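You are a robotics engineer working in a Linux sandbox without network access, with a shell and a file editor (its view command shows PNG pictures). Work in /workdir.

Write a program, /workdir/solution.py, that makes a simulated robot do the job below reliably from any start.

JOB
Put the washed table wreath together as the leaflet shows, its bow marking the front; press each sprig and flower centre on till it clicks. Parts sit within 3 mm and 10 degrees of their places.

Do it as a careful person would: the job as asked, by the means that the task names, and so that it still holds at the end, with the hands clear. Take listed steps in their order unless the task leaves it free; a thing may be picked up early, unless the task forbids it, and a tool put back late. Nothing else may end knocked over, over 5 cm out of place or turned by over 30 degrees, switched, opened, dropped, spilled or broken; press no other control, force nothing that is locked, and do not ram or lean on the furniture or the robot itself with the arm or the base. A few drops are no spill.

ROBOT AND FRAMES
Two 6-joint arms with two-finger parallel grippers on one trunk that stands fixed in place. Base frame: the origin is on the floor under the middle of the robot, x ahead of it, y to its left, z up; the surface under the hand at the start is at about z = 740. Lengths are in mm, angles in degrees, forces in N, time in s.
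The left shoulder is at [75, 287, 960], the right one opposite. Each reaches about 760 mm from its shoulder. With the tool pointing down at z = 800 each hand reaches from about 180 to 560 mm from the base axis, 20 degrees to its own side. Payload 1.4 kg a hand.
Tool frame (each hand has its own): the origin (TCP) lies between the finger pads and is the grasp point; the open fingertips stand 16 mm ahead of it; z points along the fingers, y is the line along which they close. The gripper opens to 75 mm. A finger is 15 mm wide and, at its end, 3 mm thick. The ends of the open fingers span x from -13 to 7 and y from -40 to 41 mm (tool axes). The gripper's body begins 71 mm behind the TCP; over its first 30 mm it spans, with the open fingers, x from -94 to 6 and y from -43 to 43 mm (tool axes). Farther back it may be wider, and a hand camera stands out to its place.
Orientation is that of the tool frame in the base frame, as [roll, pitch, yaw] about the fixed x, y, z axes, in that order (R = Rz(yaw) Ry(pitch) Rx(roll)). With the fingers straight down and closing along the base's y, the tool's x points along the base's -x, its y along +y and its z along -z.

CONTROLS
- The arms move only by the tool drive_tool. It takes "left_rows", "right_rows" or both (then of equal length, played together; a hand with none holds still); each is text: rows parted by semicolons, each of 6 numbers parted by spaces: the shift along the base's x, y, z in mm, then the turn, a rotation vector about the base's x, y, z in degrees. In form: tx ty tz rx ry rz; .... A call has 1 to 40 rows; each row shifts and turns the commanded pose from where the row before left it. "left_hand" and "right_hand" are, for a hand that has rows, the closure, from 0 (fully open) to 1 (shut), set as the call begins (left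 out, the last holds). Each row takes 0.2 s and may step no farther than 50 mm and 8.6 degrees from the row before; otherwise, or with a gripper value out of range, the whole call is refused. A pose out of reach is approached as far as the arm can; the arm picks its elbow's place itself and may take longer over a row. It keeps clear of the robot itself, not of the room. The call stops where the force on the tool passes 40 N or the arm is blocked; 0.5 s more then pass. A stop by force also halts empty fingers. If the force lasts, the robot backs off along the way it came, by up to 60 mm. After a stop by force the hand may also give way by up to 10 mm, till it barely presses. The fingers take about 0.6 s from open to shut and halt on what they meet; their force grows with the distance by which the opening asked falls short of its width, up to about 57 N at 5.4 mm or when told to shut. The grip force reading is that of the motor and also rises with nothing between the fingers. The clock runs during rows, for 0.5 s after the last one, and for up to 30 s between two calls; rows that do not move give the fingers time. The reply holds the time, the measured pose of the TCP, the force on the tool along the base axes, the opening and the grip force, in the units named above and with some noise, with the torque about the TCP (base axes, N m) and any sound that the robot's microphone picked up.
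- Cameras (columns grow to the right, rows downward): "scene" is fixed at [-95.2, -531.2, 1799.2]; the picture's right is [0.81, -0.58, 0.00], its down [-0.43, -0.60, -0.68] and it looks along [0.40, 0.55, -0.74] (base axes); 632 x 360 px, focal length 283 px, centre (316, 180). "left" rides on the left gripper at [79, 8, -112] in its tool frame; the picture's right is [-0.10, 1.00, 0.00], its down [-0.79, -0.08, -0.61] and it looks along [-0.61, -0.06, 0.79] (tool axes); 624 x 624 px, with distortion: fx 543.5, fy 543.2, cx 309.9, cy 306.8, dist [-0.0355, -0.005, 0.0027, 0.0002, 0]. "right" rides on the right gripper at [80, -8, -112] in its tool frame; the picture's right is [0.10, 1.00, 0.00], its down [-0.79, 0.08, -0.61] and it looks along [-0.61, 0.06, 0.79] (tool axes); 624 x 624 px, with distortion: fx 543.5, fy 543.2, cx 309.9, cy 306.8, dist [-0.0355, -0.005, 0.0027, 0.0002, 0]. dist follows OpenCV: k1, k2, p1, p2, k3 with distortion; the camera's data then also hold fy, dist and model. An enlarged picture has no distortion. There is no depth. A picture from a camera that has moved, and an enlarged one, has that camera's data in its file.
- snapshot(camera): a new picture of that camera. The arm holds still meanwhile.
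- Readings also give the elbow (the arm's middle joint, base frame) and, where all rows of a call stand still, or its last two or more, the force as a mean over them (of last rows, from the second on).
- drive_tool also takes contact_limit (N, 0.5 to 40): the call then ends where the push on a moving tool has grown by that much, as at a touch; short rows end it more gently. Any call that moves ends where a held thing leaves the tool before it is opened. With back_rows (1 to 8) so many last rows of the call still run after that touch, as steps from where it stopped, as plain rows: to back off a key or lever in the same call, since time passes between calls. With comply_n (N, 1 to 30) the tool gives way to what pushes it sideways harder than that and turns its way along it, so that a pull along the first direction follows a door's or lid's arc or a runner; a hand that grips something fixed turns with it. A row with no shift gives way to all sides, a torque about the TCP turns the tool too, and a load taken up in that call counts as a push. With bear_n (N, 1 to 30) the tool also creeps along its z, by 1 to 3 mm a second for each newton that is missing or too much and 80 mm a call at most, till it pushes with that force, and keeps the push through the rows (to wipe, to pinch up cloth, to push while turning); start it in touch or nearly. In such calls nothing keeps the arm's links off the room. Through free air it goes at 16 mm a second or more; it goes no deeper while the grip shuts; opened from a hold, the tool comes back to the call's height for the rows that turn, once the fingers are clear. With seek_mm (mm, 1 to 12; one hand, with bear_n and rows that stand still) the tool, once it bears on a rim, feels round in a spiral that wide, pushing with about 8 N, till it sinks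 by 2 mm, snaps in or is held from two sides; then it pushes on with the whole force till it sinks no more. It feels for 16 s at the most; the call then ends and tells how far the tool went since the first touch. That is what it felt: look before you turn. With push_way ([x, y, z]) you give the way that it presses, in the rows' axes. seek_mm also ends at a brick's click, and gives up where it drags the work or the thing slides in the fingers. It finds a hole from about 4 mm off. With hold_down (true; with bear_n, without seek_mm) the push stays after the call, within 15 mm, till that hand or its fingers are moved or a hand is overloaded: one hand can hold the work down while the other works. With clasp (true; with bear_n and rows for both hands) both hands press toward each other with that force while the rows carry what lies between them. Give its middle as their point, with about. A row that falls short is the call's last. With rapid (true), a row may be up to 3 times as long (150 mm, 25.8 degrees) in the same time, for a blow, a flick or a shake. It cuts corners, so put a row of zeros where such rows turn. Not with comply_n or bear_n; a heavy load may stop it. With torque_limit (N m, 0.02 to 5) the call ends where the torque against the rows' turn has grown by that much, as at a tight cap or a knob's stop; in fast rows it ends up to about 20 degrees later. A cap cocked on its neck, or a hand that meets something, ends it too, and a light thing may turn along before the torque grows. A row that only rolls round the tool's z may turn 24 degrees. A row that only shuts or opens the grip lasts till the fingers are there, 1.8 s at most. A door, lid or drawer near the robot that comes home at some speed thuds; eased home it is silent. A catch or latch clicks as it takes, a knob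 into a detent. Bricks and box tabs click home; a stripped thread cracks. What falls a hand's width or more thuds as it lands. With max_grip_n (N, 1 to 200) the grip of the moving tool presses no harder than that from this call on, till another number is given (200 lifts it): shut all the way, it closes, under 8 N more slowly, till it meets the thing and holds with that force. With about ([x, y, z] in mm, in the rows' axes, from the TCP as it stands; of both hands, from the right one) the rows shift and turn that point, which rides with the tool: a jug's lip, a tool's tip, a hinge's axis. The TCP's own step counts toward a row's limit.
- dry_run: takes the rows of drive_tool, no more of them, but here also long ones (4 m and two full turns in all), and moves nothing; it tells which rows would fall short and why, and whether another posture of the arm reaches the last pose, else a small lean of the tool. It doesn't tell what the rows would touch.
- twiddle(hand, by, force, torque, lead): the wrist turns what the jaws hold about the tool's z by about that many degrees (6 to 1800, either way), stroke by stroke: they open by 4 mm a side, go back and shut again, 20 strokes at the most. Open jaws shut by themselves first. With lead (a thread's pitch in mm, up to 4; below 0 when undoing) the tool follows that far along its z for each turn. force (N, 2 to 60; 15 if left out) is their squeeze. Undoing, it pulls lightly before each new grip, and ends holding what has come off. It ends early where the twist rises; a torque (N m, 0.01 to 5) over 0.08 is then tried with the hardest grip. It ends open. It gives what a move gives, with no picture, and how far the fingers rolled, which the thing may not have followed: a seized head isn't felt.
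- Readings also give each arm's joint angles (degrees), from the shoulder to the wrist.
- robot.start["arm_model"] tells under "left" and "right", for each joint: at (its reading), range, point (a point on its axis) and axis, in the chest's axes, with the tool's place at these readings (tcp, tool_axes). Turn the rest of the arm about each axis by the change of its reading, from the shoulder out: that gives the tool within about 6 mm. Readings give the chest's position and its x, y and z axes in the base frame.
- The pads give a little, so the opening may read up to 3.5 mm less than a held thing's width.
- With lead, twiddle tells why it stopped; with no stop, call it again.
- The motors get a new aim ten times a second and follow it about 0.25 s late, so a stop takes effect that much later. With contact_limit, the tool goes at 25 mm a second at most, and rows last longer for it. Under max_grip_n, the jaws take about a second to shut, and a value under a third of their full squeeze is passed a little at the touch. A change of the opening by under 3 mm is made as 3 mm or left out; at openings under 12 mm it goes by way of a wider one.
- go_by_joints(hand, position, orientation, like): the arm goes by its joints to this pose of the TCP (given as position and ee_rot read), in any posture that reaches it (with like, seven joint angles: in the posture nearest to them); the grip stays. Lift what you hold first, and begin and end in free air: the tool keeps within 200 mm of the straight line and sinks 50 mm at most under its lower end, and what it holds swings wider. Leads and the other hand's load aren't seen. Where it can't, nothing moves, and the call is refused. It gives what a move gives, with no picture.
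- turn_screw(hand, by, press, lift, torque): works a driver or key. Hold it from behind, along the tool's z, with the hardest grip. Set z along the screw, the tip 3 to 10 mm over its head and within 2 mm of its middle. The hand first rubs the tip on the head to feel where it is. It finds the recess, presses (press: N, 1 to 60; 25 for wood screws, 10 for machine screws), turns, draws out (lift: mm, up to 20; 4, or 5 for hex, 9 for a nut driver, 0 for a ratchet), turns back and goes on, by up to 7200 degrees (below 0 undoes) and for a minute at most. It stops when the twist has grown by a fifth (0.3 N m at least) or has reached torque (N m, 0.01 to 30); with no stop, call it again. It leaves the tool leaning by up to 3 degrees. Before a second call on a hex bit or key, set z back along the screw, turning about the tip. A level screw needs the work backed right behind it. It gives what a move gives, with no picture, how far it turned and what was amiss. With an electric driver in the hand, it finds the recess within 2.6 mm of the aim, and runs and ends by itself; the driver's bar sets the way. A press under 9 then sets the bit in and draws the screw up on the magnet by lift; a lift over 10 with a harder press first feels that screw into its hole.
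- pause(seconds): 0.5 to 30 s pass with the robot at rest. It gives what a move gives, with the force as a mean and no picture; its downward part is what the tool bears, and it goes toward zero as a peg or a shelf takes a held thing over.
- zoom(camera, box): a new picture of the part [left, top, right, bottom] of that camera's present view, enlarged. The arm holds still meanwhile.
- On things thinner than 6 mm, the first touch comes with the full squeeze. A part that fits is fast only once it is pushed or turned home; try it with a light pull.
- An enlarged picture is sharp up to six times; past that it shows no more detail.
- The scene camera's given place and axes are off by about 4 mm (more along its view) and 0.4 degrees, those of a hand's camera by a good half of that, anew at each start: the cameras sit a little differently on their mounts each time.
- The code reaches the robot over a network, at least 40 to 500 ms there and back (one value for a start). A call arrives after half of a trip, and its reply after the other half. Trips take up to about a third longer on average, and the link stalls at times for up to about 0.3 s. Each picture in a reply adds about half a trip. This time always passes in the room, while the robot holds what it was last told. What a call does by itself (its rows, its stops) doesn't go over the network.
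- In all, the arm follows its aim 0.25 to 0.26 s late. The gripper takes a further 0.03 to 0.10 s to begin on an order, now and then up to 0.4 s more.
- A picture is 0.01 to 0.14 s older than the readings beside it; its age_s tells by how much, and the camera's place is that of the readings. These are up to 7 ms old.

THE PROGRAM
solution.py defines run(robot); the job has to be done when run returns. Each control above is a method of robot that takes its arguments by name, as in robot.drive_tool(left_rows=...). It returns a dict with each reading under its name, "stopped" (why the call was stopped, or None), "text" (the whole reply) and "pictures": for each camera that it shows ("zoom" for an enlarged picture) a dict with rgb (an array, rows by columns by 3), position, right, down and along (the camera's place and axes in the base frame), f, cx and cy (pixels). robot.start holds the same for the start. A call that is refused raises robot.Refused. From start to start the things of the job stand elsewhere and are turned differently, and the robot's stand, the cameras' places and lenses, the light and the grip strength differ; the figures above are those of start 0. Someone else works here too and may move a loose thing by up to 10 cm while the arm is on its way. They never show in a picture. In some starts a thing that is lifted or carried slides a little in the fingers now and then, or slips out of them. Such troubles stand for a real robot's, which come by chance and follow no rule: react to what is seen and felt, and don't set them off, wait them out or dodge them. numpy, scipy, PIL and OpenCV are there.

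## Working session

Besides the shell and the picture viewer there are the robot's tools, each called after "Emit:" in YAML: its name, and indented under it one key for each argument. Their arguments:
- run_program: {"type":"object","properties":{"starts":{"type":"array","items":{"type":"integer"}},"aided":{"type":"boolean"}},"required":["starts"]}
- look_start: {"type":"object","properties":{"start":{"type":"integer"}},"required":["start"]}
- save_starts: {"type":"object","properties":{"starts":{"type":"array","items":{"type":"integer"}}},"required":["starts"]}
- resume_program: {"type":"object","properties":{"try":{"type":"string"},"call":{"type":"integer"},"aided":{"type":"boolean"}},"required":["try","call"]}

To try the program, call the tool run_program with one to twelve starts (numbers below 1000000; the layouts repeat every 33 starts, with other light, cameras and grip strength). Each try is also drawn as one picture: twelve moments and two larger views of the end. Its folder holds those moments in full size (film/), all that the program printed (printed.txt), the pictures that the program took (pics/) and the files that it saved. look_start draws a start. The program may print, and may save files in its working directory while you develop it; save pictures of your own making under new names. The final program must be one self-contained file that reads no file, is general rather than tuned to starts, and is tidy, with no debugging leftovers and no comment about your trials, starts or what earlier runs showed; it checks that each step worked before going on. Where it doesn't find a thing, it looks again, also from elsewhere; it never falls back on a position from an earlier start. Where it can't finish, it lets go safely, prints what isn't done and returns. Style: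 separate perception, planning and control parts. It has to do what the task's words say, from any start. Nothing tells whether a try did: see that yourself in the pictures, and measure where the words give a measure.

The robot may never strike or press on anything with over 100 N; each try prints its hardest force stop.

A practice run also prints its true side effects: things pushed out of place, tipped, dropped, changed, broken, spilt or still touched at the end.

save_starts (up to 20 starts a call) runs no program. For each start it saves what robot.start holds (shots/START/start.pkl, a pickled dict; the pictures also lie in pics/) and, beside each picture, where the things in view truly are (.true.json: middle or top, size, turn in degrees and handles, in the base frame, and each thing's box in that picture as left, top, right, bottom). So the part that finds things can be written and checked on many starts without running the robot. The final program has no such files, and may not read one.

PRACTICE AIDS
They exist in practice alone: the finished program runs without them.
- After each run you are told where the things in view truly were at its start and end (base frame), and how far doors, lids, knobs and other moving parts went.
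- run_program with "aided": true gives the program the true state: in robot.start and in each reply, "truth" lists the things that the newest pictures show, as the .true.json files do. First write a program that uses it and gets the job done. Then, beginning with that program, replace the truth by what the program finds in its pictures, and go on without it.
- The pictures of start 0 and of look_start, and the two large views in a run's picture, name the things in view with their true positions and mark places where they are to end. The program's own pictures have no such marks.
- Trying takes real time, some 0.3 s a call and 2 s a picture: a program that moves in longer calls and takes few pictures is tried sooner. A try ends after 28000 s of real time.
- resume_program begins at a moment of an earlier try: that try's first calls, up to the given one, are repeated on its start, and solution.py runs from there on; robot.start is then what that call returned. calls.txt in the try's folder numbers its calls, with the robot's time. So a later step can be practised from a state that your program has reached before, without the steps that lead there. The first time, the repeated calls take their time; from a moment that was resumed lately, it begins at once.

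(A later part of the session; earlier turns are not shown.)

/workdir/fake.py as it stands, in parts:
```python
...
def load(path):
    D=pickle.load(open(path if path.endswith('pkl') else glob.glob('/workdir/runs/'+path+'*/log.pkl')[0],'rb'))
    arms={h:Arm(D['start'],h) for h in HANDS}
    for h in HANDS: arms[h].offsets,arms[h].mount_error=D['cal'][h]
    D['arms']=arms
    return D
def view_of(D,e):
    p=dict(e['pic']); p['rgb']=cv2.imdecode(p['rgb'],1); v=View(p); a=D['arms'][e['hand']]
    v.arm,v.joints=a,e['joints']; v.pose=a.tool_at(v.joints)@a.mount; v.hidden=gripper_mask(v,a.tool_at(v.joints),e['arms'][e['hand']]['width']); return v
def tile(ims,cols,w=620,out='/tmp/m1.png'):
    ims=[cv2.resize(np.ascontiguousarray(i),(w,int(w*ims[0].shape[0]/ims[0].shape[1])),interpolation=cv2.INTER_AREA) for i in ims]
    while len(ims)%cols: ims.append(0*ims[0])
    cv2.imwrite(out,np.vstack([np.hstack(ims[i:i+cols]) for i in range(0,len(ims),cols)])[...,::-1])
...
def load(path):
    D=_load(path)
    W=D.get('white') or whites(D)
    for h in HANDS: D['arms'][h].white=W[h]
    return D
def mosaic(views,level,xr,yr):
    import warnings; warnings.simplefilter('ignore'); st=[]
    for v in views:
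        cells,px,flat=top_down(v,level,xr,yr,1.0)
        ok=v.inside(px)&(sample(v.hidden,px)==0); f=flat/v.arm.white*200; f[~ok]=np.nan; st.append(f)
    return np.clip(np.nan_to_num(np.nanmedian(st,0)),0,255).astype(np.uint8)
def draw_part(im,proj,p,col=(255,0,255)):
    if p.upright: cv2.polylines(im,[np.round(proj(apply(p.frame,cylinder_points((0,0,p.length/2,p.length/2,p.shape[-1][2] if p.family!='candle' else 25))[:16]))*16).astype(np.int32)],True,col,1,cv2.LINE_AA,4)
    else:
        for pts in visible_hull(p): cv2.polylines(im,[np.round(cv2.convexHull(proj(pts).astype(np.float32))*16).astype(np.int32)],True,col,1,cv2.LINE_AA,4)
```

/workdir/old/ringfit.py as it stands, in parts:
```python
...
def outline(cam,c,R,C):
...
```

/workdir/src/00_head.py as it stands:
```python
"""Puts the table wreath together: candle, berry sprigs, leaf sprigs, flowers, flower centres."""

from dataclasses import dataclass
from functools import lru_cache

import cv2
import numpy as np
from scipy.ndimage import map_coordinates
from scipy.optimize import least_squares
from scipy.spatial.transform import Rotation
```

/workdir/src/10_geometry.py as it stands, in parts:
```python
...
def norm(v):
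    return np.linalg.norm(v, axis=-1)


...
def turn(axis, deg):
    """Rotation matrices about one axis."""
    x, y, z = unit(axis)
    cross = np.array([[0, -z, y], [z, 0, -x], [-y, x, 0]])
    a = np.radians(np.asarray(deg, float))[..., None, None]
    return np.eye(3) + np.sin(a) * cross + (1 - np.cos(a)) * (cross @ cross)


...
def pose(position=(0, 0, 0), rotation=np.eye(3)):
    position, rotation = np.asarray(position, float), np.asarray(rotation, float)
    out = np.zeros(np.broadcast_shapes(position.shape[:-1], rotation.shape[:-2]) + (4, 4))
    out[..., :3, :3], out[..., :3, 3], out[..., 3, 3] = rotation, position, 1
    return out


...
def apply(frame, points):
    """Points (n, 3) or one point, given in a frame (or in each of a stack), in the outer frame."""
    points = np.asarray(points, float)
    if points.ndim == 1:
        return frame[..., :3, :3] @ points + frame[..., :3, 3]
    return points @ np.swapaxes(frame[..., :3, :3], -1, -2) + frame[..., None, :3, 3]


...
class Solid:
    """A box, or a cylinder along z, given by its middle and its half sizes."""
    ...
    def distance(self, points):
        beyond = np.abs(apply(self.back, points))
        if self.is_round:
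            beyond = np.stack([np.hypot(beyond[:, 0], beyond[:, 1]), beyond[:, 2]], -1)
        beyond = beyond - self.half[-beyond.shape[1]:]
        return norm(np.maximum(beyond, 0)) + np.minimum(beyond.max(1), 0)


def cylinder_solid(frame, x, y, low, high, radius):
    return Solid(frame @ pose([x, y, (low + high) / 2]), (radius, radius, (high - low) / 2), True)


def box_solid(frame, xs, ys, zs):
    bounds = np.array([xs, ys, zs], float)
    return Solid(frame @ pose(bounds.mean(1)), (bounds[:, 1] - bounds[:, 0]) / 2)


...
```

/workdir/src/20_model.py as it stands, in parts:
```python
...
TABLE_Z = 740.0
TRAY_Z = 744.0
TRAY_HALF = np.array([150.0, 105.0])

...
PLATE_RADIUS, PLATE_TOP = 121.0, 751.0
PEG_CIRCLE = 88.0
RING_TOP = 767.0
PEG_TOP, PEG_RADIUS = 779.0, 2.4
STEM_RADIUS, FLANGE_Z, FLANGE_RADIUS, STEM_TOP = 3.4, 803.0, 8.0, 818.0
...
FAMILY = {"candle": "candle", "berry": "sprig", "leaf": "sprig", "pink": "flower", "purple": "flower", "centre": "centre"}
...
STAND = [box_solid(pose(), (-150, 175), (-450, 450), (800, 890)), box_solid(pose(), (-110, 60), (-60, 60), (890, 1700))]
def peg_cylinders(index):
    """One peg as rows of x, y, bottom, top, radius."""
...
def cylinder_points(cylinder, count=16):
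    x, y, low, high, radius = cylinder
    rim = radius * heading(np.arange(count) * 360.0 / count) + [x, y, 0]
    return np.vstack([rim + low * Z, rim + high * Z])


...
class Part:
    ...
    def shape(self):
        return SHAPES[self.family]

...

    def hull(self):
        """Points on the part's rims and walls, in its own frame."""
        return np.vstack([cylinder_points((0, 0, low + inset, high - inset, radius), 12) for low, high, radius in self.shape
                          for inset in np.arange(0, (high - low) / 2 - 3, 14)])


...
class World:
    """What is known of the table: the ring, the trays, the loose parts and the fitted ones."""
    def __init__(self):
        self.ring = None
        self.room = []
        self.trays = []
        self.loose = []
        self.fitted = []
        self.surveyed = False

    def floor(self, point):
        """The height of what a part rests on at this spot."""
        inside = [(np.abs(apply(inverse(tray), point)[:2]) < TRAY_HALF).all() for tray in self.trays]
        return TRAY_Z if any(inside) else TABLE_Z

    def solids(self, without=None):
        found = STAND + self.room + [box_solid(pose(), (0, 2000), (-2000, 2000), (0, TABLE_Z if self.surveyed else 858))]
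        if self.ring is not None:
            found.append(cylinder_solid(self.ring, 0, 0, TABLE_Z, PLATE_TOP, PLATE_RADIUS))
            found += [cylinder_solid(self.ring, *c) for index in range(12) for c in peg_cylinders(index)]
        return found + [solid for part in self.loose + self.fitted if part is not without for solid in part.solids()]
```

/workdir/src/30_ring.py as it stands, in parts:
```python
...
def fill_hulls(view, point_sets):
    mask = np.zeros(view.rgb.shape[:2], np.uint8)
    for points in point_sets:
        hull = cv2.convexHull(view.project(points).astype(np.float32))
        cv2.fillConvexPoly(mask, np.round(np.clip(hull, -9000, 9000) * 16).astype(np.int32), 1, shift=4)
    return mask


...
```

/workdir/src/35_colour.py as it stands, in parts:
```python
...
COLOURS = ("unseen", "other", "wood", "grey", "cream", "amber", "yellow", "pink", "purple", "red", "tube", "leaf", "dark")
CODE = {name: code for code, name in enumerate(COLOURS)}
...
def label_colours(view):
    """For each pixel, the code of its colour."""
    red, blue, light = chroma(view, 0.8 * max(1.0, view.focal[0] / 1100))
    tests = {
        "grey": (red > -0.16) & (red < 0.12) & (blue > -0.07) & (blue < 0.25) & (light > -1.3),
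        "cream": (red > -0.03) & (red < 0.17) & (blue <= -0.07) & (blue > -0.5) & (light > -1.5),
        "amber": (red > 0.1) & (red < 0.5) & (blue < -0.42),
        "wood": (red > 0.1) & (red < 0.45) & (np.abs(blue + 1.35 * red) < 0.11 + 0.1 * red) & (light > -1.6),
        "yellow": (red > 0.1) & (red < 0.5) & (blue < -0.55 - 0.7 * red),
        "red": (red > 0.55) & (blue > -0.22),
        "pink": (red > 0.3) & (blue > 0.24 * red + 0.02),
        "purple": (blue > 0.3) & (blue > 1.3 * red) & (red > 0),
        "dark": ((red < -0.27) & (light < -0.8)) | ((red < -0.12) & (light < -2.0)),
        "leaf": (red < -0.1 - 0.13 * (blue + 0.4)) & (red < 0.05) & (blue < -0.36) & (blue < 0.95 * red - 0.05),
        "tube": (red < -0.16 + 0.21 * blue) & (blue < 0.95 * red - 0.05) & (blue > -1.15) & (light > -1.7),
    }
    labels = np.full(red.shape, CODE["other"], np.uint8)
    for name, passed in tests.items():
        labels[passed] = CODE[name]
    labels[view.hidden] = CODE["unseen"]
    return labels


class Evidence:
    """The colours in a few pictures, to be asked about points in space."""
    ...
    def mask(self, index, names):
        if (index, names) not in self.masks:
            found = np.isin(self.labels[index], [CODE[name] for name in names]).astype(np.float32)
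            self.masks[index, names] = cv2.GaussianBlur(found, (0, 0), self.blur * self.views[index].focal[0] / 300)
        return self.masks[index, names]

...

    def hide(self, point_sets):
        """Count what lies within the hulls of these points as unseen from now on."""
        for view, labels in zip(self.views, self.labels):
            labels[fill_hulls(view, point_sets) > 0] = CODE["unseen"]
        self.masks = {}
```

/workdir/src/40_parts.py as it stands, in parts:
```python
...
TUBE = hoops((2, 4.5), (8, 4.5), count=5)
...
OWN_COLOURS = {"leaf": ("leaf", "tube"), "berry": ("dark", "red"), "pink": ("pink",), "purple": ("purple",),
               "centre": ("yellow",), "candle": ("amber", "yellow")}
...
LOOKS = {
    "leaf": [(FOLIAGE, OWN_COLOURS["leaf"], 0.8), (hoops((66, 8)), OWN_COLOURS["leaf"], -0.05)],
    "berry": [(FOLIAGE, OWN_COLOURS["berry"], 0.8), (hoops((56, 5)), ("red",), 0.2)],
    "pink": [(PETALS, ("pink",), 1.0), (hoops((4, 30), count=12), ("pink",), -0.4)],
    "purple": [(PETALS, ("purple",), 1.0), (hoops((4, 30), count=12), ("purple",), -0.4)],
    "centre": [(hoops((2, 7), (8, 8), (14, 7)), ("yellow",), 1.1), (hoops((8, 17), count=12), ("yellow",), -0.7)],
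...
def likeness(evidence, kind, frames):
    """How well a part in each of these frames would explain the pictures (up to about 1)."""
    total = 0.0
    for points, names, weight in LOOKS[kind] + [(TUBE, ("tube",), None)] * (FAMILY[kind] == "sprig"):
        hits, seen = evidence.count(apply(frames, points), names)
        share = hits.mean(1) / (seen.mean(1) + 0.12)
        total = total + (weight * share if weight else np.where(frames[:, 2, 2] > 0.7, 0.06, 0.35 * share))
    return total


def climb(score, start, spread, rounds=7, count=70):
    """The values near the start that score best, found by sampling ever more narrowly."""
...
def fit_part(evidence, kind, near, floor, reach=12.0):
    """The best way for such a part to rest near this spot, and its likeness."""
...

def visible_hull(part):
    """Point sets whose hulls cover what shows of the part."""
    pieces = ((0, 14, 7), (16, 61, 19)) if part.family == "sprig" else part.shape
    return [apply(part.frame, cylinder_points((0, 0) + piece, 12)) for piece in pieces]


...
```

View /tmp/m1.png

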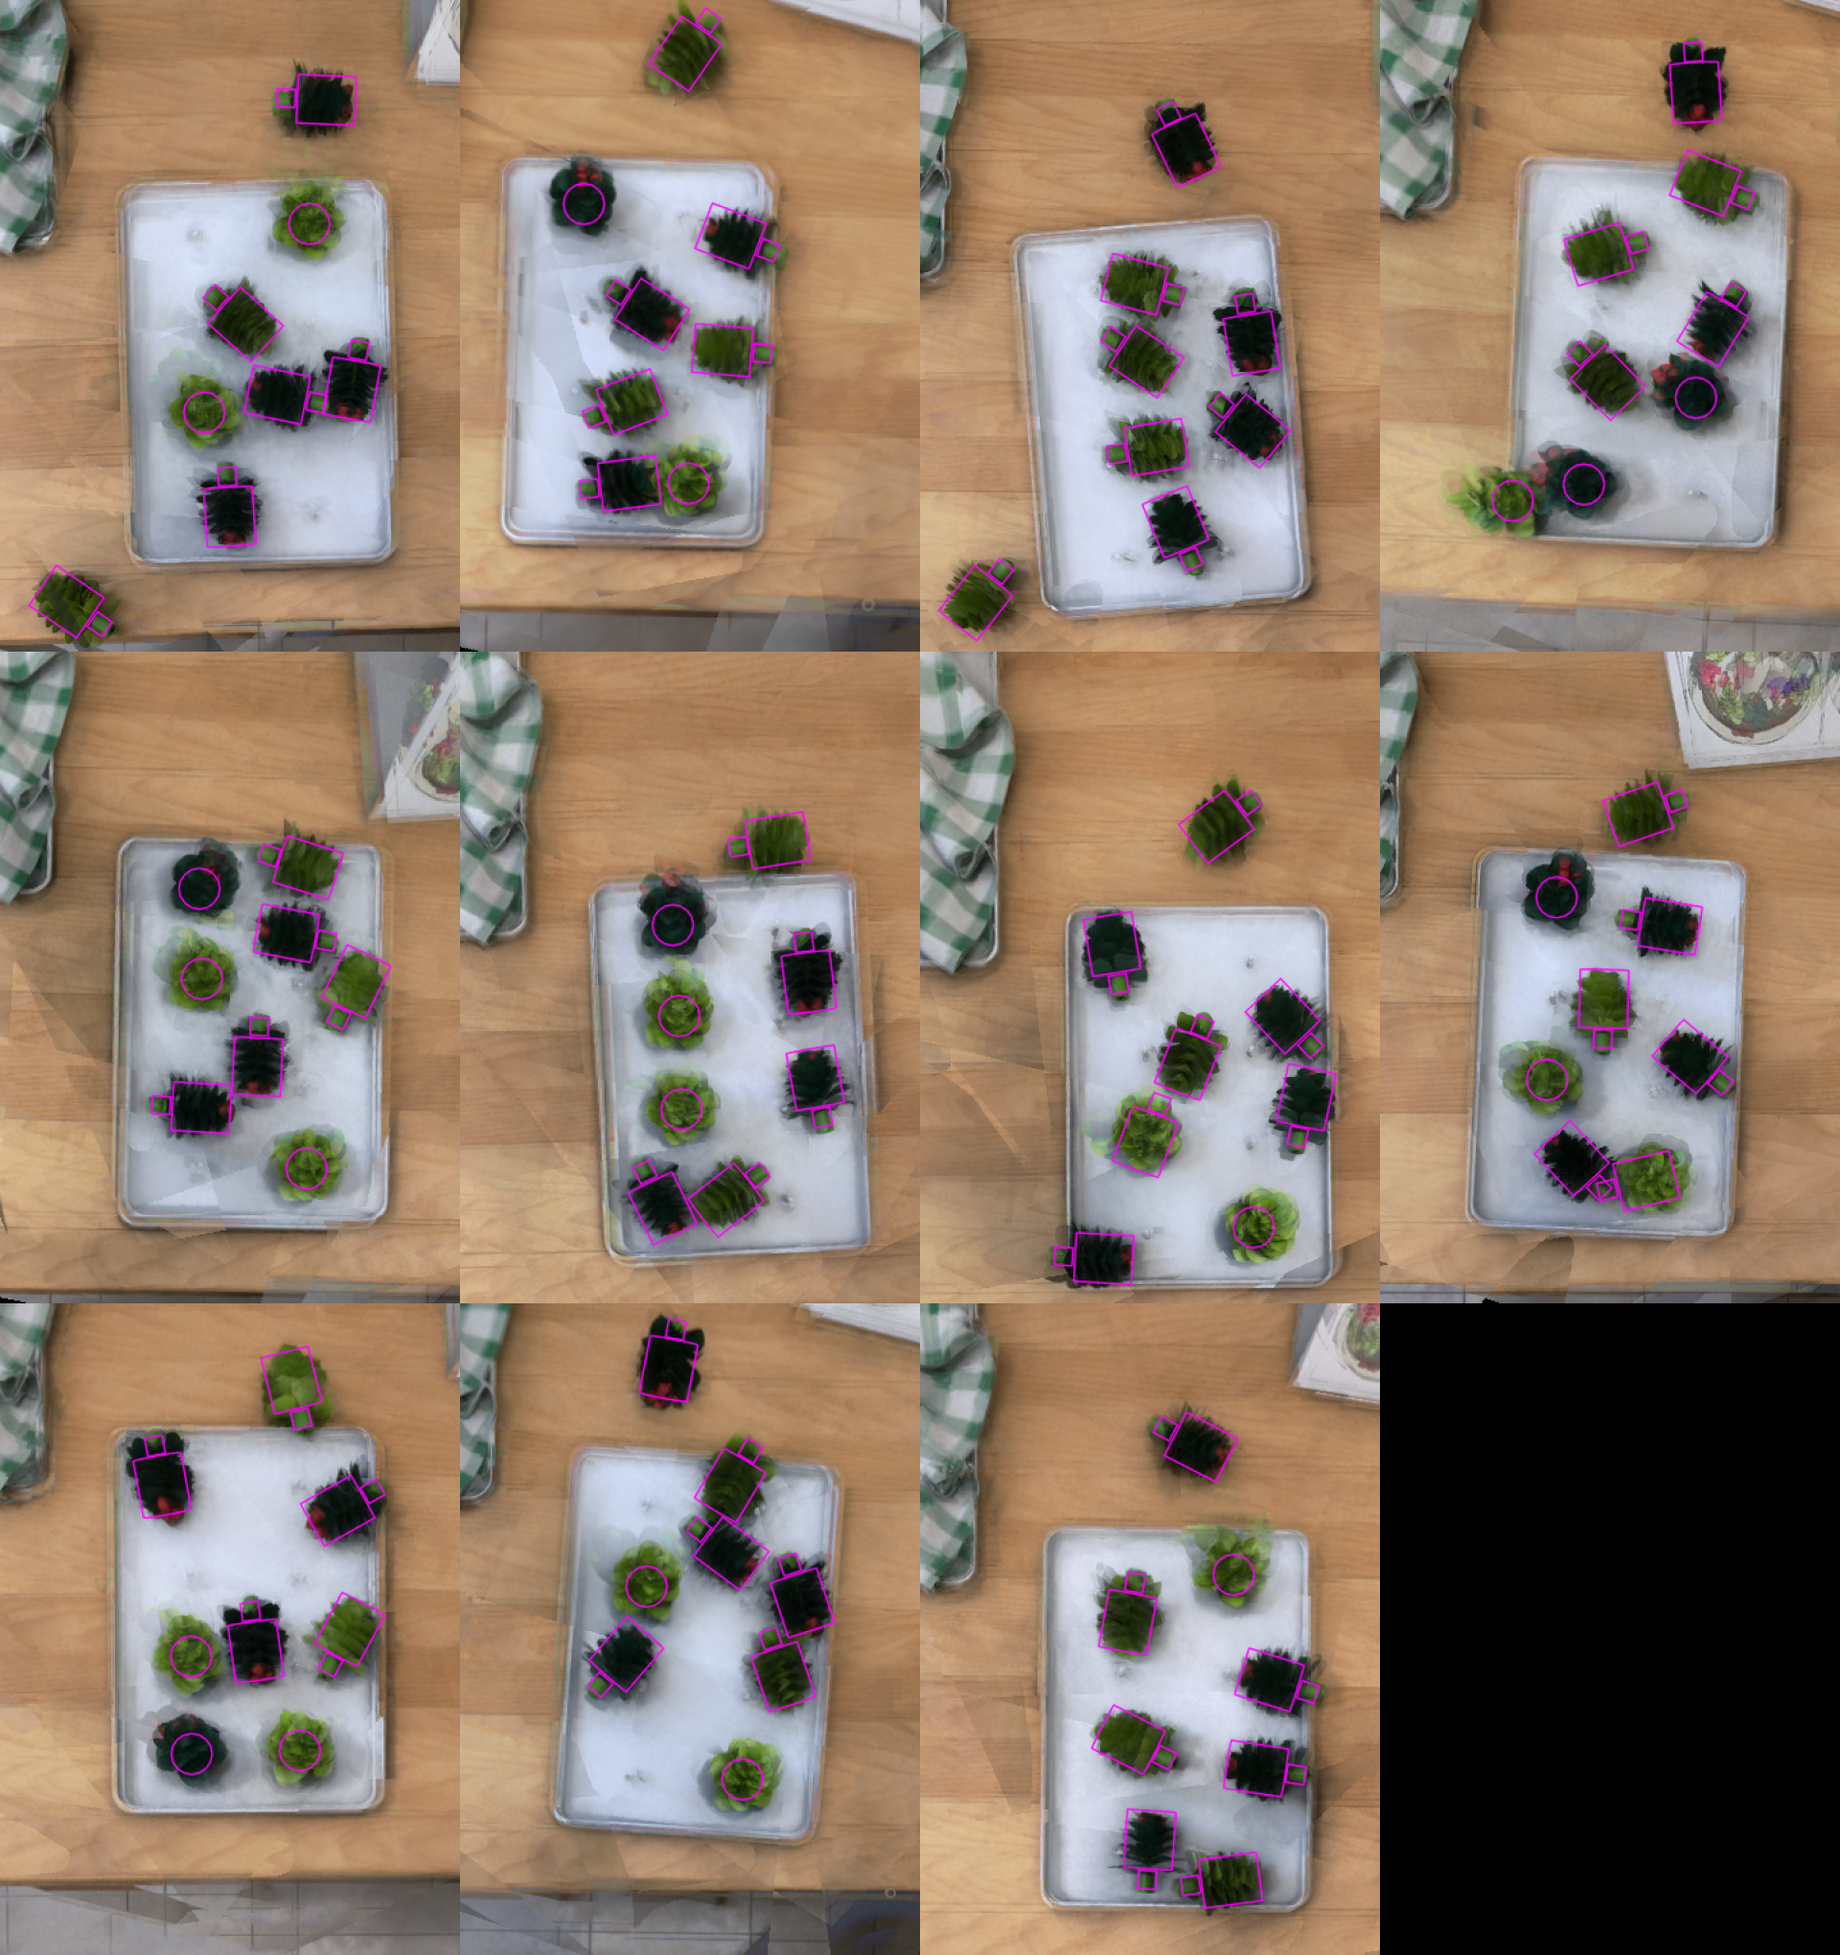

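```bash
cd /workdir && python3 - <<'E'
p='/workdir/src/35_colour.py'; s=open(p).read()
s=s.replace('''    labels[view.hidden] = CODE["unseen"]
''','''    tube = (labels == CODE["tube"]).astype(np.uint8)
    speck = cv2.getStructuringElement(cv2.MORPH_ELLIPSE, (2 * int(view.focal[0] / 200) + 1,) * 2)
    labels[tube > cv2.morphologyEx(tube, cv2.MORPH_OPEN, speck)] = CODE["leaf"]
    labels[view.hidden] = CODE["unseen"]
''')
s=s[:s.index('    def hide(')]
s+='''    def without(self, parts):
        """The same evidence, with what these parts cover counted as unseen."""
        rest = copy(self)
        hulls = [points for part in parts for points in part.outline()]
        rest.labels = [np.where(fill_hulls(view, hulls), CODE["unseen"], labels) for view, labels in zip(self.views, self.labels)]
        rest.masks = {}
        return rest
'''
s=s.replace('''found = np.isin(self.labels[index], [CODE[name] for name in names]).astype(np.float32)''','''found = np.array([name in names for name in COLOURS], np.float32)[self.labels[index]]''')
open(p,'w').write(s)
p='/workdir/src/00_head.py'; s=open(p).read()
s=s.replace("from dataclasses","from copy import copy\nfrom dataclasses"); open(p,'w').write(s)
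p='/workdir/src/20_model.py'; s=open(p).read()
s=s.replace('''    def hull(self):''','''    def outline(self):
        """Point sets whose hulls cover what shows of the part."""
        pieces = ((0, 14, 7), (18, 58, 18)) if self.family == "sprig" else self.shape
        return [apply(self.frame, cylinder_points((0, 0) + piece, 12)) for piece in pieces]

    def hull(self):''')
open(p,'w').write(s)
p='/workdir/src/40_parts.py'; s=open(p).read()
s=s[:s.index('def visible_hull')]
s=s.replace('''    total = 0.0
    for points, names, weight in LOOKS[kind] + [(TUBE, ("tube",), None)] * (FAMILY[kind] == "sprig"):
        hits, seen = evidence.count(apply(frames, points), names)
        share = hits.mean(1) / (seen.mean(1) + 0.12)
        total = total + (weight * share if weight else np.where(frames[:, 2, 2] > 0.7, 0.06, 0.35 * share))
    return total
''','''    total = sum(weight * evidence.mean_share(apply(frames, points), names) for points, names, weight in LOOKS[kind])
    if FAMILY[kind] == "sprig":
        total += np.where(frames[:, 2, 2] > 0.7, 0.05, 0.35 * evidence.mean_share(apply(frames, TUBE), ("tube",)))
    return total
''')
s+='''def level_cells(area, cell, height):
    return np.stack(np.meshgrid(np.arange(*area[0], cell), np.arange(*area[1], cell), [height], indexing="ij"), -1)[:, :, 0]


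def apart(part, others):
    """Whether the part can lie where it does, given the others."""
    return all(norm(part.middle - other.middle) > 0.85 * (part.shape[0][2] + other.shape[0][2]) + 12 * (part.family == other.family == "sprig") + 3
               for other in others)


def find_parts(evidence, wanted, area, world):
    """The likeliest parts in the area (ranges of x and y), at most the wanted number of each kind."""
    cells, found = level_cells(area, 3.0, TRAY_Z), []
    for kind, count in wanted.items():
        levels, size = {"sprig": ((14, 40), 9), "flower": ((10,), 11), "centre": ((6,), 4), "candle": ((97,), 2)}[FAMILY[kind]]
        heat = np.max([cv2.blur(evidence.share(cells + level * Z, OWN_COLOURS[kind]), (size, size)) for level in levels], 0)
        fits = []
        while count and heat.max() > 0.3 and len(fits) < 2 * count + 5:
            near = cells[np.unravel_index(heat.argmax(), heat.shape)]
            part, worth = fit_part(evidence, kind, near, world.floor(near), 2.0 * size if FAMILY[kind] == "sprig" else 6.0)
            heat[(norm((cells - near)[..., :2]) < 1.5 * size + 8) | (norm((cells - part.middle)[..., :2]) < 2.5 * size + 6)] = 0
            fits.append((worth, part))
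        kept = []
        for worth, part in sorted(fits, key=lambda pair: -pair[0]):
            if worth > 0.5 and len(kept) < count and apart(part, kept + world.fitted):
                kept.append(part)
        found += kept
    for index, part in enumerate(found):
        if part.family == "sprig":
            rest = evidence.without([other for other in found if other is not part and norm(other.middle - part.middle) < 90])
            found[index] = fit_part(rest, part.kind, part.middle, world.floor(part.middle))[0]
    return found


def rectangle(half, step=12.0):
    """Points along a rectangle's sides, without its corners."""
    x, y = (np.arange(-size + 18, size - 17, step) for size in half)
    return np.array([(a, side * half[1], 0) for a in x for side in (-1, 1)] + [(side * half[0], b, 0) for b in y for side in (-1, 1)])


def find_tray(evidence, area):
    """The frame of the grey tray in the area, or None."""
    def score(values, band):
        frames = pose(values[:, :3], turn(Z, values[:, 3]))
        inner, outer = apply(frames, rectangle(TRAY_HALF - band)), apply(frames, rectangle(TRAY_HALF + band))
        return evidence.mean_share(inner, ("grey", "cream")) - evidence.mean_share(outer, ("grey", "cream")) / 2 + evidence.mean_share(outer, ("wood",)) / 2

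    cells = level_cells(area, 6.0, RIM_TOP)
    grey = evidence.share(cells, ("grey", "cream")) - evidence.share(cells, ("wood",))
    trials = []
    for yaw in np.arange(0, 180, 4):
        kernel = np.zeros((71, 71), np.float32)
        for band in (-9, 9):
            spots = np.round(rectangle(TRAY_HALF + band, 5.0) @ turn(Z, yaw).T / 6).astype(int) + 35
            kernel[spots[:, 0], spots[:, 1]] = -np.sign(band)
        fit = cv2.filter2D(grey, -1, kernel / np.abs(kernel).sum(), borderType=cv2.BORDER_CONSTANT)
        trials.append((fit.max(), np.r_[cells[np.unravel_index(fit.argmax(), fit.shape)], yaw]))
    values = climb(lambda v: score(v, 5.0), max(trials, key=lambda pair: pair[0])[1], (5, 5, 3, 2), 5)[0]
    values, worth = climb(lambda v: score(v, 2.0), values, (2, 2, 2, 0.7), 5)
    DBG.append(('tray', round(worth, 2), round(values[2], 1)))
    return pose(values[:3] * [1, 1, 0], turn(Z, values[3])) if worth > 0.55 else None


def find_clutter(evidence, area, world):
    """Where the table is bare, and columns for all that stands on it and is not known."""
    cell = 10.0
    cells = level_cells(area, cell, TABLE_Z)
    wood, seen = evidence.count(cells, ("wood",))
    flat = cells.reshape(-1, 3)
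    known = np.min([solid.distance(flat) for solid in world.things()], 0).reshape(wood.shape) < 30
    foreign = (seen > 0.5) & (wood < 0.25 * seen) & (wood < 0.9) & ~known & (cells[..., 0] > world.ring[0, 3] - 100)
    foreign = cv2.morphologyEx(foreign.astype(np.uint8), cv2.MORPH_OPEN, np.ones((3, 3), np.uint8), borderType=cv2.BORDER_REPLICATE) > 0
    heights = np.zeros(wood.shape)
    for level in np.arange(0.0, 270, 30):
        foreign &= evidence.count(cells + level * Z, ("wood",))[0] < 0.9
        heights[foreign] = level + 30
    columns = []
    for i, j in np.ndindex(len(cells) // 2, cells.shape[1] // 2):
        height = heights[2 * i:2 * i + 2, 2 * j:2 * j + 2].max()
        if height:
            columns.append(Solid(pose(cells[2 * i, 2 * j] + [5, 5, height / 2]), (10, 10, height / 2)))
    return flat[((wood > 0.8 * seen) & (seen > 0.9)).ravel()], columns
DBG = []
'''
open(p,'w').write(s)
p='/workdir/src/35_colour.py'; s=open(p).read()
s=s.replace('''    def without(''','''    def mean_share(self, points, names):
        hits, seen = self.count(points, names)
        return hits.mean(1) / (seen.mean(1) + 0.12)

    def without(''')
open(p,'w').write(s)
p='/workdir/src/20_model.py'; s=open(p).read()
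s=s[:s.index('    def solids(self, without=None):')]
s+='''    def things(self, without=None):
        """The ring, the trays and the parts as solids."""
        found = [solid for part in self.loose + self.fitted if part is not without for solid in part.solids()]
        if self.ring is not None:
            found += [cylinder_solid(self.ring, 0, 0, TABLE_Z, PLATE_TOP, PLATE_RADIUS), cylinder_solid(self.ring, 0, 0, TABLE_Z, RING_TOP, RING_RADIUS)]
            found += [cylinder_solid(self.ring, *c) for index in range(12) for c in peg_cylinders(index)]
        for tray in self.trays:
            x, y = TRAY_HALF
            found.append(box_solid(tray, (-x, x), (-y, y), (TABLE_Z, TRAY_Z)))
            found += [box_solid(tray, xs, ys, (TABLE_Z, RIM_TOP)) for xs, ys in
                      (((-x, 6 - x), (-y, y)), ((x - 6, x), (-y, y)), ((-x, x), (-y, 6 - y)), ((-x, x), (y - 6, y)))]
        return found + [cylinder_solid(pose(), x, y, TRAY_Z, top, PEG_RADIUS) for x, y, top in self.tray_pegs]

    def solids(self, without=None):
        table = box_solid(pose(), (0, 2000), (-2000, 2000), (0, TABLE_Z if self.surveyed else 858))
        return STAND + self.room + [table] + self.things(without)
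'''
s=s.replace("        self.trays = []\n","        self.trays = []\n        self.tray_pegs = []\n")
s=s.replace("TRAY_Z = 744.0\n","TRAY_Z, RIM_TOP = 744.0, 752.0\n").replace("RING_TOP = 767.0\n","RING_RADIUS, RING_TOP = 104.0, 767.0\n")
open(p,'w').write(s)
E
sed -i 's/visible_hull(p)/p.outline()/' fake.py
cat > /tmp/ev.py <<'E'
exec(open('/workdir/fake.py').read())
ims=[]
for s in [int(a) for a in sys.argv[1:]] or range(33,44):
    D=load(f'013_start{s}'); x,y=D['ring'][:2,3]; W=World(); W.ring=D['ring']; t0=time.time(); DBG.clear()
    for h,yr,want in (('left',(y+130,y+580),dict(berry=4,leaf=4)),('right',(y-580,y-130),dict(pink=2,purple=2,centre=4,candle=1))):
        vs=[view_of(D,e) for e in D['views'] if e['who']=='survey' and e['hand']==h]
        ev=Evidence(vs); xr=(x-200,x+400)
        tr=find_tray(ev,(xr,yr)); W.trays+=[tr] if tr is not None else []
        ps=find_parts(ev,want,(xr,yr),W); W.loose+=ps
        bare,cols=find_clutter(ev,(xr,yr),W)
        DBG.append((len(ps),len(cols)))
        if s in (33,35,39,40,37,42):
            im=mosaic(vs,752.,xr,yr); pr=lambda q:(q[:,:2]-[xr[0],yr[0]])[:,::-1]
            for p in ps: draw_part(im,pr,p)
            for q in pr(apply(tr,rectangle(TRAY_HALF))): cv2.circle(im,tuple(np.round(q).astype(int)),1,(255,0,0),-1)
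            for q in pr(bare): cv2.circle(im,tuple(q.astype(int)),1,(0,0,255),-1)
            for c in cols: cv2.circle(im,tuple(pr(((c.low+c.high)/2)[None])[0].astype(int)),int((c.high[2]-740)/30),(255,0,0),1)
            ims.append(im[::-1,::-1])
    print(s,'t%.1f'%(time.time()-t0),str(DBG).replace('np.float64',''))
tile(ims,4,460)
E
python3 /tmp/ev.py
```

```text
33 t5.6 [('tray', 0.9, (747.7)), (8, 80), ('tray', 0.98, (747.8)), (8, 37)]
34 t3.9 [('tray', 0.87, (749.4)), (8, 56), ('tray', 1.08, (748.9)), (9, 13)]
35 t5.1 [('tray', 1.0, (748.6)), (8, 68), ('tray', 0.87, (743.9)), (9, 69)]
36 t3.9 [('tray', 0.83, (750.7)), (8, 75), ('tray', 0.84, (744.9)), (9, 34)]
37 t5.3 [('tray', 0.82, (748.1)), (8, 116), ('tray', 0.99, (750.8)), (9, 24)]
38 t4.1 [('tray', 0.92, (751.2)), (8, 73), ('tray', 1.02, (747.2)), (9, 76)]
39 t5.1 [('tray', 0.96, (750.1)), (8, 88), ('tray', 0.85, (746.5)), (8, 44)]
40 t5.3 [('tray', 0.98, (749.9)), (8, 112), ('tray', 0.94, (745.8)), (9, 12)]
41 t3.7 [('tray', 0.84, (749.1)), (8, 58), ('tray', 0.89, (747.3)), (8, 40)]
42 t5.4 [('tray', 0.87, (749.1)), (8, 75), ('tray', 1.0, (748.0)), (9, 21)]
43 t3.7 [('tray', 0.92, (752.4)), (8, 95), ('tray', 0.86, (747.6)), (9, 38)]
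```

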